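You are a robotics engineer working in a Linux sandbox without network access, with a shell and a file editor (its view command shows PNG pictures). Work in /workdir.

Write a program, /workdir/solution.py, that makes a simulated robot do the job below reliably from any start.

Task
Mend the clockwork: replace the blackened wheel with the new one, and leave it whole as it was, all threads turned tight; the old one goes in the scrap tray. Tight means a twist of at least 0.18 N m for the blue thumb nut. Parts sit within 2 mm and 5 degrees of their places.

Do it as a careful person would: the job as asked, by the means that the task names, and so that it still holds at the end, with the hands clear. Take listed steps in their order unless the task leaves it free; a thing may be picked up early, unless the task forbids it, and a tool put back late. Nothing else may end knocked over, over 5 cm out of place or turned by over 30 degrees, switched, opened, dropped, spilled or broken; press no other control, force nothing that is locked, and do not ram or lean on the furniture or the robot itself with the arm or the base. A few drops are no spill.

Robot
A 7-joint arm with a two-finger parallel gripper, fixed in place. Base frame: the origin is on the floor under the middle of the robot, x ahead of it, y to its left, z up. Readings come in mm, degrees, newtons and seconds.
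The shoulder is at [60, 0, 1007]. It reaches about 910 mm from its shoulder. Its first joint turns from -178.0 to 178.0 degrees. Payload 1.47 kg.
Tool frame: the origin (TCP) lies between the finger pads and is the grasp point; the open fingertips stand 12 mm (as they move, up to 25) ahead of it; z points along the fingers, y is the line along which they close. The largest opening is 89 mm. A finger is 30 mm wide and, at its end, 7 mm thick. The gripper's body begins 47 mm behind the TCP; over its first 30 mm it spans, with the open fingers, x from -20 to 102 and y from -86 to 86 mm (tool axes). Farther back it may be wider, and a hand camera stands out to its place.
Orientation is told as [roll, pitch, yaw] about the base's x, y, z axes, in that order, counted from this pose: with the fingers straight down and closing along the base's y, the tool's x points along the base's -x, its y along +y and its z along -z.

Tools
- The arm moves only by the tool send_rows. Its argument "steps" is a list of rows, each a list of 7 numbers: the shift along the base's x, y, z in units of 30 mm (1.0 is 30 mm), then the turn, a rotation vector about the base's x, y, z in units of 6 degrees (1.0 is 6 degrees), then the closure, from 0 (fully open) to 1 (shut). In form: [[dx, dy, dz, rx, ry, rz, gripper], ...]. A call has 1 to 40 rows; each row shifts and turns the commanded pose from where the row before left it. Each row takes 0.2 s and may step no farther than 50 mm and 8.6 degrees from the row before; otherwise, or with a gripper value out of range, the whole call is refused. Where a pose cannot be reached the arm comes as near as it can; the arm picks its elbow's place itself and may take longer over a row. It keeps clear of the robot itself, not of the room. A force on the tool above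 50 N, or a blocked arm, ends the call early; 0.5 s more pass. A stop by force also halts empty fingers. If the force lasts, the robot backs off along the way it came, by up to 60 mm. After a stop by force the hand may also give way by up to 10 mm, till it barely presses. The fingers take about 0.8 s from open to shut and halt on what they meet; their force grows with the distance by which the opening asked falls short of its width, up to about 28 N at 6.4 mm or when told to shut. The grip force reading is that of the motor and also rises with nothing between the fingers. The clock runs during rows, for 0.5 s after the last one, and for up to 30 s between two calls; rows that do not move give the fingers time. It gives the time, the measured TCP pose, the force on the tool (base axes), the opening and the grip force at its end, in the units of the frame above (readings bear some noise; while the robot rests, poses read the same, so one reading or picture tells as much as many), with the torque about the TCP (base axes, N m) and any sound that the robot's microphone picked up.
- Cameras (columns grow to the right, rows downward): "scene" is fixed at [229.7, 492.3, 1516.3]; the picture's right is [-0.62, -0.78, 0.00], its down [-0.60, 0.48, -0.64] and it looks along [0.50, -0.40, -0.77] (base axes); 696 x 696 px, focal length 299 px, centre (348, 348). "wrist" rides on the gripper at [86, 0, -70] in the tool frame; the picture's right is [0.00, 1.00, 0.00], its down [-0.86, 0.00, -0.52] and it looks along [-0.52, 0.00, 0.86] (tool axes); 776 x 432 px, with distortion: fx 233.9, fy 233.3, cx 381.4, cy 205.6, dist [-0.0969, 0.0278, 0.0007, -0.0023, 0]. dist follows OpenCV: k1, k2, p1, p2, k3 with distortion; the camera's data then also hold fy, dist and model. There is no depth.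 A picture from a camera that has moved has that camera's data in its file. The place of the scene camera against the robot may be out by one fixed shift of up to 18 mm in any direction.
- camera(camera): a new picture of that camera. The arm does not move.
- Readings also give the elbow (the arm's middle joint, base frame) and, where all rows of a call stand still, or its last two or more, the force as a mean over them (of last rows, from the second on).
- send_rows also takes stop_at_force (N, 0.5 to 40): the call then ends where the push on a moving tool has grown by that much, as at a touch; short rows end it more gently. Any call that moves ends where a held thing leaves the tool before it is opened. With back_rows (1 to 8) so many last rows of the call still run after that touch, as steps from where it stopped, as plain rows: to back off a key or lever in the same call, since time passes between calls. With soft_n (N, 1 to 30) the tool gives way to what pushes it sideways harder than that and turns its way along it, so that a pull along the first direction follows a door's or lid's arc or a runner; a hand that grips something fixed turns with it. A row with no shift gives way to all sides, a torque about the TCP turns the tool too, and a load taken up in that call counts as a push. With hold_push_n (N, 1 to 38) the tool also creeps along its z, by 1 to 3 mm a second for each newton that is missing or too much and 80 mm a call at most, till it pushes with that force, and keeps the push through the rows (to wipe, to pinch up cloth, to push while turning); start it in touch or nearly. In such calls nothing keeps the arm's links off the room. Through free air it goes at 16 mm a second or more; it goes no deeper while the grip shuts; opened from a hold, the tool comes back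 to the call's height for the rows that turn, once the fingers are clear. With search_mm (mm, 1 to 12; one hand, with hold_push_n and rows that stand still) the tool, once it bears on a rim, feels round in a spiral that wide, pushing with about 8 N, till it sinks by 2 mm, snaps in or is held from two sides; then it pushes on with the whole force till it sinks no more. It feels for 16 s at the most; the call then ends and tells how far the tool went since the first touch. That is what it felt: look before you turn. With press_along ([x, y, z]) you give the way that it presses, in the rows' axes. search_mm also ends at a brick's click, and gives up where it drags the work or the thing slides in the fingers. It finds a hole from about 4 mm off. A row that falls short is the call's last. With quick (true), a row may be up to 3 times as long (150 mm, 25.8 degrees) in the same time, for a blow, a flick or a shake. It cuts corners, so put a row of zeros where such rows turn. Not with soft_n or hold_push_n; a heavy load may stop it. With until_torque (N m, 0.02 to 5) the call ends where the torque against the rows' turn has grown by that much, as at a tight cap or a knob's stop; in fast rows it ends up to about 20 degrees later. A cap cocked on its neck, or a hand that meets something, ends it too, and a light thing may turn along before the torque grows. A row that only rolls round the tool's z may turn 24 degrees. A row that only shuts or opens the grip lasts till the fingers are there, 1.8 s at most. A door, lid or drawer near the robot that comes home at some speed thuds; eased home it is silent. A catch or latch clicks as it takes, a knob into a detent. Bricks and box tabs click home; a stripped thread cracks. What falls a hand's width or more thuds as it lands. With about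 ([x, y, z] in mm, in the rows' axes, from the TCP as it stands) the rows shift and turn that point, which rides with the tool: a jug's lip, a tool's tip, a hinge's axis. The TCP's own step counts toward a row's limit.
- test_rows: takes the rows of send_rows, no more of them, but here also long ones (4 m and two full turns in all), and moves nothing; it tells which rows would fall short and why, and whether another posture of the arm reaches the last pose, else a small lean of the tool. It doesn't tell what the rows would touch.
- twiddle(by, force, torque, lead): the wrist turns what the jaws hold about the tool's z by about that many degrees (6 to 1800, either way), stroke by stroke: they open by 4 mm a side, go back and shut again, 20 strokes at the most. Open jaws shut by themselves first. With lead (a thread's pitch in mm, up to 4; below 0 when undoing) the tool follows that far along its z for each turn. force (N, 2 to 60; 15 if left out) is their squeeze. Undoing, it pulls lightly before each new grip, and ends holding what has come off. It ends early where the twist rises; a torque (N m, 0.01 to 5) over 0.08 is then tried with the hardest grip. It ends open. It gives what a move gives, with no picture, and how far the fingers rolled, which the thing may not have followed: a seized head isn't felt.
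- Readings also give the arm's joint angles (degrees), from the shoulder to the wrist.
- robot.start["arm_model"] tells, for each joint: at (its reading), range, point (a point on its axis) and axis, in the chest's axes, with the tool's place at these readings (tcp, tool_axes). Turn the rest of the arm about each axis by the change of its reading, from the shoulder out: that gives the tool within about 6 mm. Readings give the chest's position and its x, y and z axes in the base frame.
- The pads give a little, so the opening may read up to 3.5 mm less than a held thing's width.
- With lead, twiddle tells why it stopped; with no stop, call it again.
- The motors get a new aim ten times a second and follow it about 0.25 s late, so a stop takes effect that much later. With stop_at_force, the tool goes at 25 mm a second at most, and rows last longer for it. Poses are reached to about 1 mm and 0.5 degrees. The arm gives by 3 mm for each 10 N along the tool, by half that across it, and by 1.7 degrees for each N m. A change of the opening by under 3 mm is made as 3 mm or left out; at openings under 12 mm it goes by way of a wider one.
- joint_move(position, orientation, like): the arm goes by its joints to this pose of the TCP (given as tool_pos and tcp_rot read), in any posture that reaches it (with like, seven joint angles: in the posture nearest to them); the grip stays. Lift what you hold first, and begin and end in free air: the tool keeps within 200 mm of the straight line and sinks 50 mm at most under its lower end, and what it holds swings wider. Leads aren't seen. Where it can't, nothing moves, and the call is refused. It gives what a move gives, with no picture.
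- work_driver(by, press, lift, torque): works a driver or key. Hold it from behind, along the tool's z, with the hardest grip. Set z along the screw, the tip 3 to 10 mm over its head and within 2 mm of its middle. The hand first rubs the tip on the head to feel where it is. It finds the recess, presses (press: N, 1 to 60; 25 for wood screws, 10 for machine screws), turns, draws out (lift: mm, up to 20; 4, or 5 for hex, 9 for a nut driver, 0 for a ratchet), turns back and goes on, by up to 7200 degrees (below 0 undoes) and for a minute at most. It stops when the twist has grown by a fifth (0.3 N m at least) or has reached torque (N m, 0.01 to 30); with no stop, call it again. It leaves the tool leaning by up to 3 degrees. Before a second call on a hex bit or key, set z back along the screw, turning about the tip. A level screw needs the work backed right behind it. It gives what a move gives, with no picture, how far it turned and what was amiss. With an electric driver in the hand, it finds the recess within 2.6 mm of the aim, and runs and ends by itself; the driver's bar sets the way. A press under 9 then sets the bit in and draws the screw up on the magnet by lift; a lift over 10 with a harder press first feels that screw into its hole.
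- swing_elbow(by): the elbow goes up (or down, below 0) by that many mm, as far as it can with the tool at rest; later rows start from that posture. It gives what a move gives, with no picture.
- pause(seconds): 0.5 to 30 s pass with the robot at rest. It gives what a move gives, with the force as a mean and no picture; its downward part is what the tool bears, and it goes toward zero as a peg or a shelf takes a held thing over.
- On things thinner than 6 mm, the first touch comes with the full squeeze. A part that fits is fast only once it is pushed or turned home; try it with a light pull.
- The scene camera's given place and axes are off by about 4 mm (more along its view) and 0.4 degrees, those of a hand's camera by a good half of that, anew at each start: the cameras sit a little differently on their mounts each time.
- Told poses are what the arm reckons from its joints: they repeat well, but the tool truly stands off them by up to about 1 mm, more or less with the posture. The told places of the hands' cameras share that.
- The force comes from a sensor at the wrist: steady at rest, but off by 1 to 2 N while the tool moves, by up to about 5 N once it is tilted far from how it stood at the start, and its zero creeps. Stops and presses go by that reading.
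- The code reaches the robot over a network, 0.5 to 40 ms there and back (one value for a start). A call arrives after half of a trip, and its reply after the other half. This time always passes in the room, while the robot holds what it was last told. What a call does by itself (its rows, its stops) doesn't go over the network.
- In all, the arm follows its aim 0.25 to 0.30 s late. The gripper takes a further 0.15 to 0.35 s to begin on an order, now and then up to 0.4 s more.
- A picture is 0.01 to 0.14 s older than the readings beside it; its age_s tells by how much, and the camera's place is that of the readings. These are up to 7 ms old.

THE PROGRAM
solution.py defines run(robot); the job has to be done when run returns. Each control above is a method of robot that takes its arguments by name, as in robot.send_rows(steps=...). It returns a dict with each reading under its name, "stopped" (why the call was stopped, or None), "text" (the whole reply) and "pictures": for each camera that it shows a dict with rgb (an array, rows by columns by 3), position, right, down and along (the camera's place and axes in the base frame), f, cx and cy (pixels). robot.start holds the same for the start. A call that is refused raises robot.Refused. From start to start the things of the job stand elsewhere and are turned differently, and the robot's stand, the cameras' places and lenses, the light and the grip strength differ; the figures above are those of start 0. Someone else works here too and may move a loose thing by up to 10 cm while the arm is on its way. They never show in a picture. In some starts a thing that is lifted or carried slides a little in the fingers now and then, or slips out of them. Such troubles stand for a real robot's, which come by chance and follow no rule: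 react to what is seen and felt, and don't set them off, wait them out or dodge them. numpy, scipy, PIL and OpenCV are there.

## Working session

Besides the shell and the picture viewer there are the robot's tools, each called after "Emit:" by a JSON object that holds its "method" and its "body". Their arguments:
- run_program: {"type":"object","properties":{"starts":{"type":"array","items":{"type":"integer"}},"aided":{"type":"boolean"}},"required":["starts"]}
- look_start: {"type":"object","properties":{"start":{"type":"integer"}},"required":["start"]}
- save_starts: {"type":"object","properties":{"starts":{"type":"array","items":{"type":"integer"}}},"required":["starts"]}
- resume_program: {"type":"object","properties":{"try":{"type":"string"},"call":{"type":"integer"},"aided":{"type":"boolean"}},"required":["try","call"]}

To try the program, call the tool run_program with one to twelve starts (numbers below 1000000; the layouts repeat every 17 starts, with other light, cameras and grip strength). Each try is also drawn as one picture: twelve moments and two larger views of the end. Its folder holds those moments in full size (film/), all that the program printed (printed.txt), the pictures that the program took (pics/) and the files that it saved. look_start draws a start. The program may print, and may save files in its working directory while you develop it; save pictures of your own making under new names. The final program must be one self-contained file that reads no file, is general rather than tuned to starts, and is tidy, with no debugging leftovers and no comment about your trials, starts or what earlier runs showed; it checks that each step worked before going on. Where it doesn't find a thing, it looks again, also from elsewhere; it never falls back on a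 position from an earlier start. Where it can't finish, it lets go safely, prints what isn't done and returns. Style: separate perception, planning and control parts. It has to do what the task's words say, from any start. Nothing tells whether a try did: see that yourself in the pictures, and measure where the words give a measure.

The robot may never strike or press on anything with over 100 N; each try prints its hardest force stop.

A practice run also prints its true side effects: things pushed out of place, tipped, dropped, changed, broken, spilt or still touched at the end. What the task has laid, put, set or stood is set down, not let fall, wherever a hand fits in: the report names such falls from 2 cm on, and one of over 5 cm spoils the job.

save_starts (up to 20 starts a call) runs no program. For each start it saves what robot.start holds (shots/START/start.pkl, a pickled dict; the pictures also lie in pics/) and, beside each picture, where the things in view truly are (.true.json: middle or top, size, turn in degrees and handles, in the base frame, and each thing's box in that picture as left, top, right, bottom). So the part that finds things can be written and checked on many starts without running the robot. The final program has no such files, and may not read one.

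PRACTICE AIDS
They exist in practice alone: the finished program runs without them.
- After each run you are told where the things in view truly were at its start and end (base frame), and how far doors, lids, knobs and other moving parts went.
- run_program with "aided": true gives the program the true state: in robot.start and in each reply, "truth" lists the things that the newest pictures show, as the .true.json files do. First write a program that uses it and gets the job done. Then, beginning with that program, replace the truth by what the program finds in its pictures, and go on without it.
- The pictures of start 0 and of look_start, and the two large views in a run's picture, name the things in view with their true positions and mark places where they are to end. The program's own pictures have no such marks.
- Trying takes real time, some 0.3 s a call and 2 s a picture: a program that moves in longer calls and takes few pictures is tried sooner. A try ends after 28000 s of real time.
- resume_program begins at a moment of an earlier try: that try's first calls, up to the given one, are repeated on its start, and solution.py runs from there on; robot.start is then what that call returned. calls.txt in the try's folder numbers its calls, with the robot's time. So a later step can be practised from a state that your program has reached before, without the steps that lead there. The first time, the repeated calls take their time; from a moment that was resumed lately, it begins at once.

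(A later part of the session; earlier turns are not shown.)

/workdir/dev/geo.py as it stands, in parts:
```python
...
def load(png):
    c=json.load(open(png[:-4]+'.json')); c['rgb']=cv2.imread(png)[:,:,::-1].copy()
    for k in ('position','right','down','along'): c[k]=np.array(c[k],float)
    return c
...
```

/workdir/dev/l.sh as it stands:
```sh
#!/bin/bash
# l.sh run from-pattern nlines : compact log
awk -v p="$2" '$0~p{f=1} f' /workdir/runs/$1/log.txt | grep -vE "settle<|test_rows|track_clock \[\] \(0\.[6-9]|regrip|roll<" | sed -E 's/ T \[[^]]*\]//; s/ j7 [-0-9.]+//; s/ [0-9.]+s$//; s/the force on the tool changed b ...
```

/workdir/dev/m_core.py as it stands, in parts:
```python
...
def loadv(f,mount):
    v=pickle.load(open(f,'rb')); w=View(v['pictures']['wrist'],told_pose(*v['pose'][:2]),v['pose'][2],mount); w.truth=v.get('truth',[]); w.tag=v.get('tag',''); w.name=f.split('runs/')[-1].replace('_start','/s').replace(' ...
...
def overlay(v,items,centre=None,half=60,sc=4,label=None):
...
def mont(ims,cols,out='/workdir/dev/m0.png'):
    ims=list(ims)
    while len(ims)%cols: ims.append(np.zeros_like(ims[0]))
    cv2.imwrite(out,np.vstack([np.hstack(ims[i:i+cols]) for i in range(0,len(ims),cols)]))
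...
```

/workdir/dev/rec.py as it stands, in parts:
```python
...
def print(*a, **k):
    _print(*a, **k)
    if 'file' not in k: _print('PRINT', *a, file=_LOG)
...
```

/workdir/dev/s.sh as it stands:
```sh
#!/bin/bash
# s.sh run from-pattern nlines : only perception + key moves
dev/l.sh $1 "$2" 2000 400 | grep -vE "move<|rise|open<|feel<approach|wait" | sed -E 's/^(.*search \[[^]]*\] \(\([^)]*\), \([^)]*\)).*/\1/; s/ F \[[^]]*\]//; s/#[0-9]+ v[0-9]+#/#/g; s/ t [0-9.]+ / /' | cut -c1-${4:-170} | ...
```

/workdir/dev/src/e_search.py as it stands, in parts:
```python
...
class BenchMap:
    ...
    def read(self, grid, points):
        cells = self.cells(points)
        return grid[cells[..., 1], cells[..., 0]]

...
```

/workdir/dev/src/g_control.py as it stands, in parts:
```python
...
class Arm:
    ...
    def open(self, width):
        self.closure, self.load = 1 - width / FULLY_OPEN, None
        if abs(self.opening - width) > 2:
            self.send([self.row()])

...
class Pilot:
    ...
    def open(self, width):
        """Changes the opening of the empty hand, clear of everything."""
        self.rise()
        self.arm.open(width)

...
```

View /workdir/dev/m0.png

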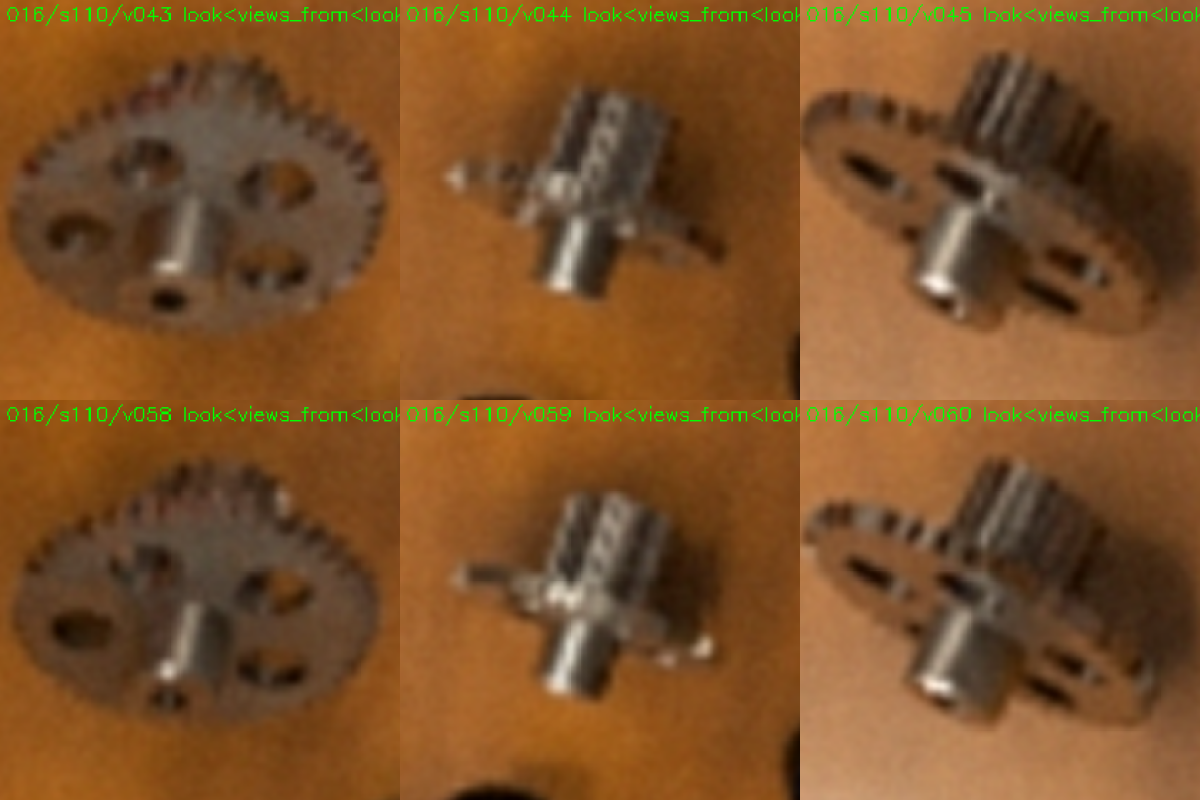

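```bash
cd /workdir && cat > dev/t20.py <<'E'
exec(open('/workdir/dev/m_core.py').read())
def lv(f):
    v=pickle.load(open(f,'rb')); return loadv(f,v['mount'].copy())
ims=[]
for a in sys.argv[2:]:
    r,s,n,x,y,z,half=a.split(',')
    v=lv(f'/workdir/runs/{r}_start{s}/v{int(n):03d}.pkl'); c=np.array([x,y,z],float)
    print(n,[(t['name'][:12],t['centre'],t['tilt']) for t in v.truth if 'centre' in t and np.linalg.norm(np.array(t['centre'])-c)<70])
    ims.append(cv2.resize(overlay(v,[],c,half=int(half),sc=4),(400,400),interpolation=cv2.INTER_AREA))
mont(ims,int(sys.argv[1]))
E
python dev/t20.py 3 016,102,74,550,355,795,70 016,102,75,550,355,795,70 016,102,76,550,355,795,70;  dev/s.sh 016_start116 "STEP install new" 75 150 | grep -vE "feel<(grip|set_down|fetch)|on_its_pin.*\(-?0.0"
```

```text
74 []
75 []
76 []
STEP install new wheel
#533 v76    confirm ['new wheel'] (0.38, [594.2 338.8 806.4] y58.1 t131.9) 
#541 shut<grip [604.7, 322.9, 814.1] [0.0, 55.8, -58.0] op 50.0 28.0  
#546 v77    in_hand ['new wheel'] (0.27, [587.7 356.  824.6] y3.8 t48.1)  HELD [ 4.2 -0.9 20.1] y99.8 t104.1 slant -75.9
#558 v80    search ['new wheel'] ((0.63, [576.6 366.9 779.6] y1.1 t0.5), (0.38, [576.4 367.6 780.7] y-137.8 t13.6)
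#563 v81    confirm ['new wheel'] (0.49, [576.8 367.3 780. ] y1.3 t0.0) 
#570 shut<grip [576.7, 367.0, 822.6] [0.4, 0.0, -29.1] op 11.1 27.7  
#574 v82    in_hand ['new wheel'] (0.33, [691.2 188.3 854.6] y-60.0 t0.1)  HELD [ 0.1 -0.8 42.6] y145.3 t180.0 slant -0.0
#575 feel<insert [694.3, 187.8, 889.6] [-0.4, 0.1, -95.2] op 11.1 27.6  
#581 feel<insert [693.8, 188.3, 848.7] [0.0, -0.1, -94.7] op 11.1 28.3 row 30: FORCE 
#583 feel<install [693.0, 188.6, 870.9] [0.1, -0.1, -94.7] op 23.5 0.1  
#584 v83    on_its_pin ['new wheel'] (0.51, [692.6 187.6 805.1] y-60.3 t0.0) 
STEP install copper wheel
#590 v84    confirm ['copper wheel'] (0.44, [318.3 419.4 788.3] y8.5 t39.9) 
#597 shut<grip [345.5, 420.7, 821.3] [0.1, 40.1, 2.4] op 10.5 28.3  
#601 v85    in_hand ['copper wheel'] (0.20, [689.6 154.3 857.6] y-88.6 t0.7)  HELD [-0.3 -0.3 39.8] y173.7 t179.2 slant 0.1
#602 feel<insert [690.4, 156.5, 890.9] [-0.2, -0.1, -94.9] op 10.5 27.8 row 4: FORCE 
#608 feel<insert [690.8, 156.1, 889.5] [0.1, 0.0, -94.8] op 10.5 27.8 row 3: FORCE 
#609 v86    in_hand ['copper wheel'] (0.23, [690.7 155.8 849.7] y-70.5 t0.9)  HELD [-0.3 -0.2 39.8] y155.7 t179.2 slant 0.1
#610 feel_for_hole<insert [691.3, 160.2, 851.4] [0.2, -0.6, -94.8] op 10.5 28.4 row 10: it sank and bears again, or is held from two sides 
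    went [-0.2, 4.0, -38.0]
#611 feel<insert [691.3, 160.2, 851.4] [0.2, -0.6, -94.8] op 10.5 27.9 row 4: FORCE 
#612 v87    in_hand ['copper wheel'] (0.13, [691.3 159.4 811.6] y-12.4 t1.2)  HELD [-0.3 -0.1 39.8] y97.6 t179.2 slant 0.1
#613 feel_for_hole<insert [690.3, 159.7, 851.6] [1.3, -0.2, -95.4] op 10.5 27.8 row 10: it sank and bears again, or is held from two sides 
    went [-1.0, -0.5, -0.1]
#614 feel<insert [691.0, 159.4, 851.4] [0.0, -0.3, -95.3] op 10.5 28.0 row 5: FORCE 
#615 v88    in_hand ['copper wheel'] (0.13, [690.2 158.9 809.6] y-30.6 t0.9)  HELD [-0.4 -0.8 41.8] y115.4 t179.2 slant 0.1
#620 v89    in_hand ['copper wheel'] (0.28, [588.2 346.5 809.4] y48.9 t1.1)  HELD [-0.3 -1.2 39.8] y101.2 t179.2 slant 0.1
#623 v90    in_hand ['copper wheel'] (0.28, [588.8 348.  785.7] y114.3 t0.6)  HELD [-0.3 -1.2 39.8] y35.3 t179.2 slant 0.1
PRINT Setback: the spot for the copper wheel is not clear.
#627 v91    in_hand ['copper wheel'] (0.23, [690.2 155.4 852.1] y82.7 t0.7)  HELD [-0.3 -0.8 42.6] y2.6 t179.2 slant 0.1
#628 feel<insert [690.5, 156.4, 890.4] [0.0, 0.2, -94.7] op 10.5 28.1  
#630 feel<insert [690.3, 156.6, 889.5] [0.1, 0.2, -94.7] op 10.5 28.1 row 3: FORCE 
#631 v92    in_hand ['copper wheel'] (0.20, [689.7 156.5 846.9] y144.9 t0.9)  HELD [-0.3 -0.7 42.6] y-59.6 t179.2 slant 0.1
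#632 feel_for_hole<insert [690.7, 159.2, 850.8] [0.8, 0.1, -95.2] op 10.5 28.4 row 10: it sank and bears again, or is held from two sides 
    went [0.1, 2.0, -38.4]
#634 feel<install [691.3, 159.3, 874.1] [0.3, 0.3, -95.2] op 23.5 0.0  
#635 v93    on_its_pin ['copper wheel'] (0.39, [690.  156.4 811.4] y-86.8 t0.0) 
#646 shut<grip [690.3, 156.9, 854.1] [0.4, -0.1, -94.7] op 10.5 27.9  
#652 v95    in_hand ['copper wheel'] (0.34, [595.5 425.1 807.7] y42.5 t0.1)  HELD [-0.6 -2.  45.7] y107.4 t180.0 slant 0.0
#657 v96    confirm ['copper wheel'] (0.27, [596.7 428.3 780. ] y41.5 t0.0) 
PRINT Setback: the copper wheel did not go right home.
#666 v99    search ['copper wheel'] ((0.50, [599.  429.8 780.8] y48.9 t6.9), (0.37, [594.5 434.7 814.2] y121.6 t170.6)
#671 v100    confirm ['copper wheel'] (0.44, [599.5 430.3 781.3] y46.1 t6.7) 
#678 shut<grip [594.4, 433.6, 824.5] [0.1, -7.8, -20.7] op 10.7 26.4  
#682 v101    in_hand ['copper wheel'] (0.26, [688.5 156.9 855.5] y10.7 t0.3)  HELD [ 0.1 -1.  43.6] y74.1 t178.7 slant -1.3
#683 feel<insert [690.7, 157.5, 889.8] [-0.5, -1.4, -94.7] op 10.7 25.9  
#689 feel<insert [691.1, 157.1, 850.5] [-0.1, -1.4, -94.9] op 10.7 26.2 row 30: FORCE 
#691 feel<install [690.8, 157.0, 872.2] [0.0, -1.3, -94.9] op 23.1 0.0  
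#692 v102    on_its_pin ['copper wheel'] (0.34, [689.6 156.3 811.4] y-95.5 t0.0) 
#702 shut<grip [690.4, 156.5, 854.1] [0.0, 0.0, -94.9] op 10.7 28.1  
#708 v104    in_hand ['copper wheel'] (0.31, [597.  428.6 807.6] y-28.4 t0.2)  HELD [-0.3  1.2 45.4] y178.7 t180.0 slant -0.0
#713 v105    confirm ['copper wheel'] (0.36, [594.4 427.6 780. ] y-28.3 t0.0) 
PRINT Setback: the copper wheel did not go right home.
#722 v108    search ['copper wheel'] ((0.46, [594.5 425.4 779.9] y38.2 t5.8), (0.26, [464.6 424.  783.6] y-160.8 t32.7)
#727 v109    confirm ['copper wheel'] (0.48, [594.8 425.4 781.5] y39.3 t7.2) 
```

View /workdir/dev/m0.png

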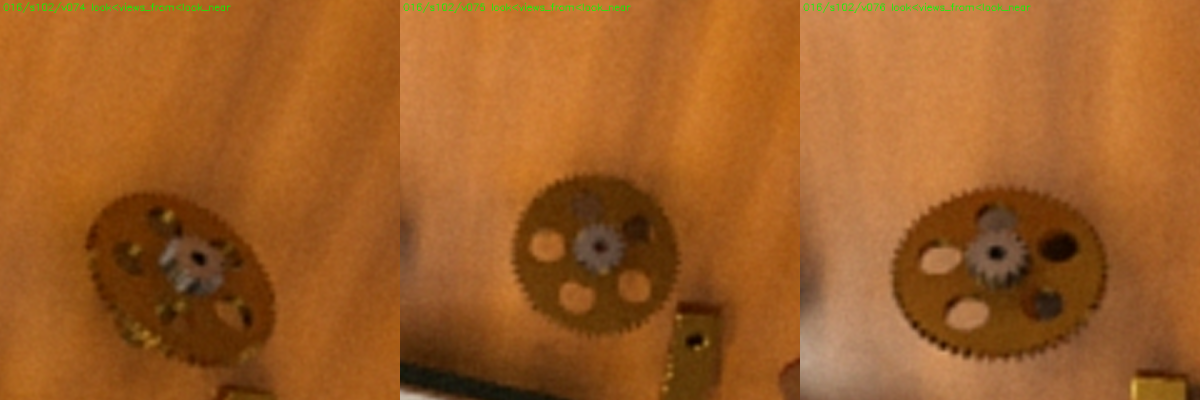

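```bash
cd /workdir && wc -l dev/src/*.py && cat dev/build.sh && cat dev/src/a_head.py dev/src/b_solids.py dev/src/c_things.py
```

```text
   58 dev/src/a_head.py
  114 dev/src/b_solids.py
  177 dev/src/c_things.py
  184 dev/src/d_vision.py
  255 dev/src/e_search.py
  298 dev/src/f_plan.py
  171 dev/src/g_control.py
  434 dev/src/h_job.py
 1691 total
#!/bin/bash
# build.sh [final | extra dev files...]
cd /workdir
if [ "$1" = final ]; then cat dev/src/*.py > solution.py; else cat dev/src/*.py "$@" dev/rec.py > solution.py; fi
python -m py_compile solution.py && python dev/names.py solution.py && wc -l solution.py
"""Mend the clockwork: swap the blackened wheel for the new one and do the thumb nuts up again.

The file has five parts: the shapes of the things, perception, planning, control and the job.
Lengths are in mm and angles in degrees; a pose is a 4 x 4 matrix in the base frame.
"""
from functools import cached_property, lru_cache
from itertools import product

import cv2
import numpy as np
from scipy.spatial.transform import Rotation

UP = np.array([0.0, 0.0, 1.0])
FINGERS_DOWN = np.diag([-1.0, 1.0, -1.0])


def pose_of(position=(0, 0, 0), rotation=np.eye(3)):
    pose = np.eye(4)
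    pose[:3, :3], pose[:3, 3] = rotation, position
    return pose


def turn(vector):
    return cv2.Rodrigues(np.radians(np.asarray(vector, float)))[0]


def flat_pose(x, y, z, yaw=0.0):
    return pose_of((x, y, z), turn(yaw * UP))


def apply(pose, points):
    return np.asarray(points) @ pose[:3, :3].T + pose[:3, 3]


def inverse(pose):
    return pose_of(-pose[:3, 3] @ pose[:3, :3], pose[:3, :3].T)


def shifted(pose, shift):
    return pose_of(pose[:3, 3] + shift, pose[:3, :3])


def heading(vector):
    return np.degrees(np.arctan2(vector[1], vector[0]))


def direction(angle):
    return turn(angle * UP)[:, 0]


def tilt_of(pose):
    return np.degrees(np.arccos(np.clip(pose[2, 2], -1, 1)))


def wrapped(angle, period=360.0):
    return (angle + period / 2) % period - period / 2


# ======================================================================================
# Shapes
# ======================================================================================

SPACING = 2.5
SKIN = 0.3
ALL, OUTLINE, SHARP = "all edges", "all but the holes", "all but toothed rims"


@lru_cache(maxsize=None)
def circle(x, y, z, radius):
    """Points, tangents and outward normals along a level circle."""
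    count = max(10, int(2 * np.pi * radius / SPACING))
    angle = np.arange(count) * 2 * np.pi / count
    out = np.stack([np.cos(angle), np.sin(angle), np.zeros(count)], 1)
    return out * radius + [x, y, z], np.cross(UP, out), out


def segment(start, end):
    """Points and tangents along a straight edge."""
    span = np.subtract(end, start)
    count = max(2, int(np.linalg.norm(span) / SPACING))
    points = start + span * ((np.arange(count) + 0.5) / count)[:, None]
    return points, np.tile(span / np.linalg.norm(span), (count, 1))


def crossing(start, step, low, high):
    """Between which fractions of its length a line lies between two bounds."""
    step = np.where(np.abs(step) < 1e-9, 1e-9, step)
    first, second = (low - start) / step, (high - start) / step
    return np.minimum(first, second), np.maximum(first, second)


class Cylinder:
    """An upright cylinder; `holes` are (x, y, radius). A thin one shows only its outline."""

    def __init__(self, x, y, radius, low, high, holes=(), drawn=True, toothed=False):
        self.centre, self.radius, self.low, self.high = np.array([x, y, 0.0]), radius, low, high
        self.holes, self.drawn, self.toothed = holes, drawn, toothed

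    def corners(self):
        return np.concatenate([circle(*self.centre[:2], z, self.radius)[0] for z in (self.low, self.high)])

    def edges(self, eye, detail):
        found, thick = [], self.high - self.low > 6
        for z, face_seen in ((self.high, eye[2] > self.high), (self.low, eye[2] < self.low)):
            points, tangents, out = circle(*self.centre[:2], z, self.radius)
            wall_seen = np.sum((eye - points) * out, 1) > 0
            keep = (wall_seen | face_seen) if thick else (wall_seen != face_seen)
            keep &= not (self.toothed and detail == SHARP)
            found.append((points[keep], tangents[keep]))
            if face_seen and detail != OUTLINE:
                found += [circle(self.centre[0] + x, self.centre[1] + y, z, r)[:2] for x, y, r in self.holes]
        towards = (eye - self.centre) * [1, 1, 0]
        distance = np.linalg.norm(towards)
        if thick and distance > 3 * self.radius:
            for side in (-1, 1):
                angle = heading(towards) + side * np.degrees(np.arccos(self.radius / distance))
                foot = self.centre + self.radius * direction(angle)
                found.append(segment(foot + self.low * UP, foot + self.high * UP))
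        return found

    def hides(self, points, eye):
        ray = eye - points
        enter, leave = crossing(points[:, 2], ray[:, 2], self.low + SKIN, self.high - SKIN)
        enter, leave = np.maximum(enter, 0), np.minimum(leave, 1)
        offset, flat = (points - self.centre)[:, :2], ray[:, :2]
        nearest = np.clip(-np.sum(offset * flat, 1) / (np.sum(flat * flat, 1) + 1e-9), enter, leave)
        gap = np.linalg.norm(offset + nearest[:, None] * flat, axis=1)
        return (enter < leave) & (gap < self.radius - SKIN)


class Box:
    """A box between two corners; `holes` are (x, y, radius). Its level edges are drawn."""

    def __init__(self, low, high, holes=(), drawn=True):
        self.low, self.high = np.array(low, float), np.array(high, float)
        self.holes, self.drawn = holes, drawn

    def corners(self):
        return np.array(list(product(*zip(self.low, self.high))))

    def edges(self, eye, detail):
        (x0, y0, z0), (x1, y1, z1) = self.low, self.high
        corners = np.array([[x0, y0, 0], [x1, y0, 0], [x1, y1, 0], [x0, y1, 0], [x0, y0, 0]])
        found, thick = [], z1 - z0 > 6
        for z, face_seen in ((z1, eye[2] > z1), (z0, eye[2] < z0)):
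            for start, end in zip(corners[:-1], corners[1:]):
                wall_seen = (eye - start) @ np.cross(end - start, UP) > 0
                if (wall_seen or face_seen) if thick else (wall_seen != face_seen):
                    found.append(segment(start + z * UP, end + z * UP))
            if face_seen and detail != OUTLINE:
                found += [circle(x, y, z, r)[:2] for x, y, r in self.holes]
        return found

    def hides(self, points, eye):
        enter, leave = crossing(points, eye - points, self.low + SKIN, self.high - SKIN)
        return np.maximum(enter.max(1), 0) < np.minimum(leave.min(1), 1)


def hidden(solids, points, eye):
    """Which points the solids hide from the eye, all in one frame."""
    return np.any([solid.hides(points, eye) for solid in solids], axis=0)


def outline(solids, pose, eye, detail=ALL):
    """Points and tangents, in the base frame, of the edges that a thing shows to the eye."""
    eye = apply(inverse(pose), eye)
    found = [edge for solid in solids if solid.drawn for edge in solid.edges(eye, detail)]
    points, tangents = (np.concatenate(part) for part in zip(*found))
    keep = ~hidden(solids, points, eye)
    return apply(pose, points[keep]), tangents[keep] @ pose[:3, :3].T


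BENCH = 780.0
STUDS = (-72.0, 72.0)
PINS = (-32.0, 0.0, 32.0)
PLATE_TOP, PILLAR_TOP, PIN_TOP, BRIDGE_TOP, STUD_TOP, CLOCK_TOP = 26.0, 57.0, 63.0, 65.0, 75.0, 78.0
PITCH, THREAD_LENGTH = 1.0, 6.5
TRAY_FLOOR = 4.0
FULLY_OPEN = 88.7
PAD_HALF_WIDTH = 15.0


def fingertips(opening):
    """How far the fingertips stand ahead of the TCP."""
    return float(np.interp(opening, [16, 26, 40, 60, FULLY_OPEN], [25.1, 24.9, 24.1, 21.0, 12.1]))


def hand_shape(opening):
    """The fingers and the gripper's body, in the tool frame."""
    tip, solids = fingertips(opening), [Box((-23, -48, -170), (23, 48, -44))]
    for front, back, thickness in ((0, 18, 7), (18, 38, 12), (38, 52, 22), (52, 80, 46)):
        for side in (-1, 1):
            near, far = sorted((side * (opening / 2 - 0.5), side * (opening / 2 + thickness)))
            solids.append(Box((-PAD_HALF_WIDTH, near, tip - back), (PAD_HALF_WIDTH, far, tip - front)))
    return solids


@lru_cache(maxsize=None)
def hand_points(opening):
    """Points that fill the hand, with its knuckles, its camera and the wrist, in the tool frame."""
    knuckles = 60 + 0.3 * opening
    boxes = hand_shape(opening) + [Box((-15, -knuckles, -90), (15, knuckles, -47)),
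                                   Box((20, -25, -100), (102, 25, -47)), Box((-55, -55, -300), (55, 55, -150))]
    clouds = []
    for box in boxes:
        counts = np.clip((box.high - box.low) // 9 + 2, 2, 8).astype(int)
        clouds.append(list(product(*map(np.linspace, box.low, box.high, counts))))
    return np.concatenate(clouds)


class Thing:
    """Something on the bench: its shape, its looks, and where it was last seen.

    `period` is the turn about its axis after which it looks the same (0 if it is round).
    `rests` are the tilts at which it can lie on a level surface.
    `tint` bounds its green and its blue as shares of its red, at the points `painted`.
    """

    def __init__(self, name, solids, radius, height, period, rests=(0,), tint=None, painted=None):
        self.name, self.solids, self.radius, self.height = name, solids, radius, height
        self.period, self.rests, self.tint, self.painted = period, rests, tint, painted
        self.pose, self.mounted, self.doubtful = None, False, False

    def middle(self, pose=None):
        return apply(self.pose if pose is None else pose, [0, 0, self.height / 2])

    def corners(self, pose):
        return apply(pose, np.concatenate([solid.corners() for solid in self.solids]))

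    def underside(self, pose):
        return self.corners(pose)[:, 2].min()


class Part(Thing):
    """A piece of the clockwork that the robot handles; its first solid is its main body.

    `seat` is its place in the clockwork, and `entry` the height at which it meets its pin or stud.
    The fingers take it by its neck, which begins at the height `neck`, or by its rim if it lies overturned.
    """

    def __init__(self, *shape, seat, entry, neck, neck_width, **looks):
        super().__init__(*shape, **looks)
        self.seat, self.entry, self.neck, self.neck_width = np.array(seat), entry, neck, neck_width
        self.mounted, self.overturned = True, False

    @property
    def width(self):
        return 2 * self.solids[0].radius if self.overturned else self.neck_width

    @property
    def opening(self):
        return self.width + 12


def wheel(name, pin, radius, face, hole_radius, tint):
    pinion, hub, top = 8.6, 5.75, 30.2
    holes = [(*(0.615 * radius * direction(angle)[:2]), hole_radius) for angle in range(0, 360, 72)]
    solids = [Cylinder(0, 0, radius, face - 1, face, holes, toothed=True),
              Cylinder(0, 0, hub, face, top, [(0, 0, 1.8)]),
              Cylinder(0, 0, pinion, 0, face - 1, [(0, 0, 2.5)], drawn=face > 10, toothed=True)]
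    rests = (0, heading((radius + 1 - pinion, face - 3)), heading((hub - radius, top - face)), 180)
    return Part(name, solids, radius + 1, 30.0, 72, rests=rests,
                tint=tint, painted=circle(0, 0, face, 0.87 * radius)[0],
                seat=(pin, 0, PLATE_TOP), entry=PIN_TOP, neck=max(17.0, face + 2), neck_width=2 * hub)


def thumb_nut(name, stud):
    solids = [Cylinder(0, 0, 12.45, 2.7, 12.7, [(0, 0, 3.2)]), Cylinder(0, 0, 7, 0, 2.7, [(0, 0, 4.0)])]
    return Part(name, solids, 13, 13.0, 0, rests=(0, 90, 180),
                tint=((0.6, 3), (0.65, 5)), painted=circle(0, 0, 12, 8)[0],
                seat=(stud, 0, BRIDGE_TOP), entry=STUD_TOP, neck=2.0, neck_width=25.0)


def bridge():
    holes = [(x, 0, 2.8) for x in PINS] + [(x, 0, 4.2) for x in STUDS]
    return Part("bridge", [Box((-83.7, -7.9, 0.3), (83.7, 7.9, 7.8), holes)], 84, 8.0, 180,
                seat=(0, 0, PILLAR_TOP), entry=STUD_TOP, neck=1.2, neck_width=16.0)


def clockwork(whole):
    """The plate with what is fixed to it, and if whole with its bridge and nuts.

    The origin is on the bench under the middle pin; x runs from the worn wheel to the silver one.
    """
    solids = [Box((-85.6, -33.8, 23), (85.6, 93.5, PLATE_TOP)), Box((-80, -28, 0), (80, 88, 23), drawn=False),
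              Cylinder(-32, 47.2, 40, 27.1, 29.3), Cylinder(-32, 47.2, 17.9, 29.3, 48.2),
              Cylinder(-32, 47.2, 11.5, 48.2, 51.1), Cylinder(45, 50, 17.1, 33.6, 35.6)]
    solids += [Cylinder(x, 0, 5.7, PLATE_TOP, PILLAR_TOP) for x in STUDS]
    if whole:
        solids += [Box((-83.7, -7.9, 57.3), (83.7, 7.9, 64.8), [(x, 0, 2.8) for x in PINS]),
                   Box((-58, -24, PLATE_TOP), (53, 24, 42), drawn=False)]
        solids += [Cylinder(x, 0, 12.45, 67.7, 77.7, [(0, 0, 3.2)]) for x in STUDS]
    else:
        solids += [Cylinder(x, 0, 3, PILLAR_TOP, STUD_TOP, drawn=False) for x in STUDS]
    return Thing("clockwork", solids, 127, CLOCK_TOP, 360)


def scrap_tray():
    return Thing("scrap tray", [Box((-49, -44, 1), (49, 44, 22))], 67, 22.0, 180,
                 tint=((0, 0.6), (0.1, 0.6)), painted=circle(0, 0, 15, 36)[0])


class Scene:
    """What the robot knows of the bench."""

    def __init__(self):
        brass, copper, grey = ((0.55, 1), (0, 0.42)), ((0.3, 0.72), (0, 0.5)), ((0.75, 1.2), (0.6, 1.3))
        self.clock, self.tray, self.bridge = clockwork(False), scrap_tray(), bridge()
        self.old = wheel("blackened wheel", PINS[0], 25.6, 8.2, 5.0, ((0.78, 1.2), (0.35, 1)))
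        self.new = wheel("new wheel", PINS[0], 25.6, 8.2, 5.0, brass)
        self.copper = wheel("copper wheel", PINS[1], 23.3, 14.2, 4.65, copper)
        self.silver = wheel("silver wheel", PINS[2], 20.5, 20.3, 3.85, grey)
        self.nuts = [thumb_nut("first thumb nut", STUDS[0]), thumb_nut("second thumb nut", STUDS[1])]
        self.parts = [self.old, self.new, self.copper, self.silver, self.bridge, *self.nuts]
        self.new.mounted = False

    def seat_of(self, part):
        return self.clock.pose @ pose_of(part.seat)

    def rise_of(self, part):
        return part.pose[2, 3] - self.seat_of(part)[2, 3]

    def is_seated(self, part, rest=0.0):
        return part.mounted and not part.doubtful and self.rise_of(part) < rest + 2.5

    def seat_is_free_for(self, part):
        return not any(other.mounted and np.array_equal(other.seat, part.seat)
                       for other in self.parts if other is not part)

    def is_in_tray(self, part):
        middle = apply(inverse(self.tray.pose), part.middle())
        return bool(np.all(np.abs(middle) < self.tray.solids[0].high + [-12, -12, 6]))

    def put_clock(self, pose):
        """Records the clockwork's pose; the parts on it go along."""
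        before, self.clock.pose = self.clock.pose, pose
        for part in self.parts:
            if part.mounted:
                part.pose = self.seat_of(part) if part.pose is None else pose @ inverse(before) @ part.pose

    def things(self, *but):
        return [thing for thing in (self.clock, self.tray, *self.parts) if thing.pose is not None and thing not in but]

    def screens(self, thing):
        """The shapes and poses of what stands near enough to hide some of a thing."""
        return [(other.solids, other.pose) for other in self.things(thing, self.tray)
                if np.linalg.norm(other.middle() - thing.middle()) < other.radius + thing.radius + 40]
```

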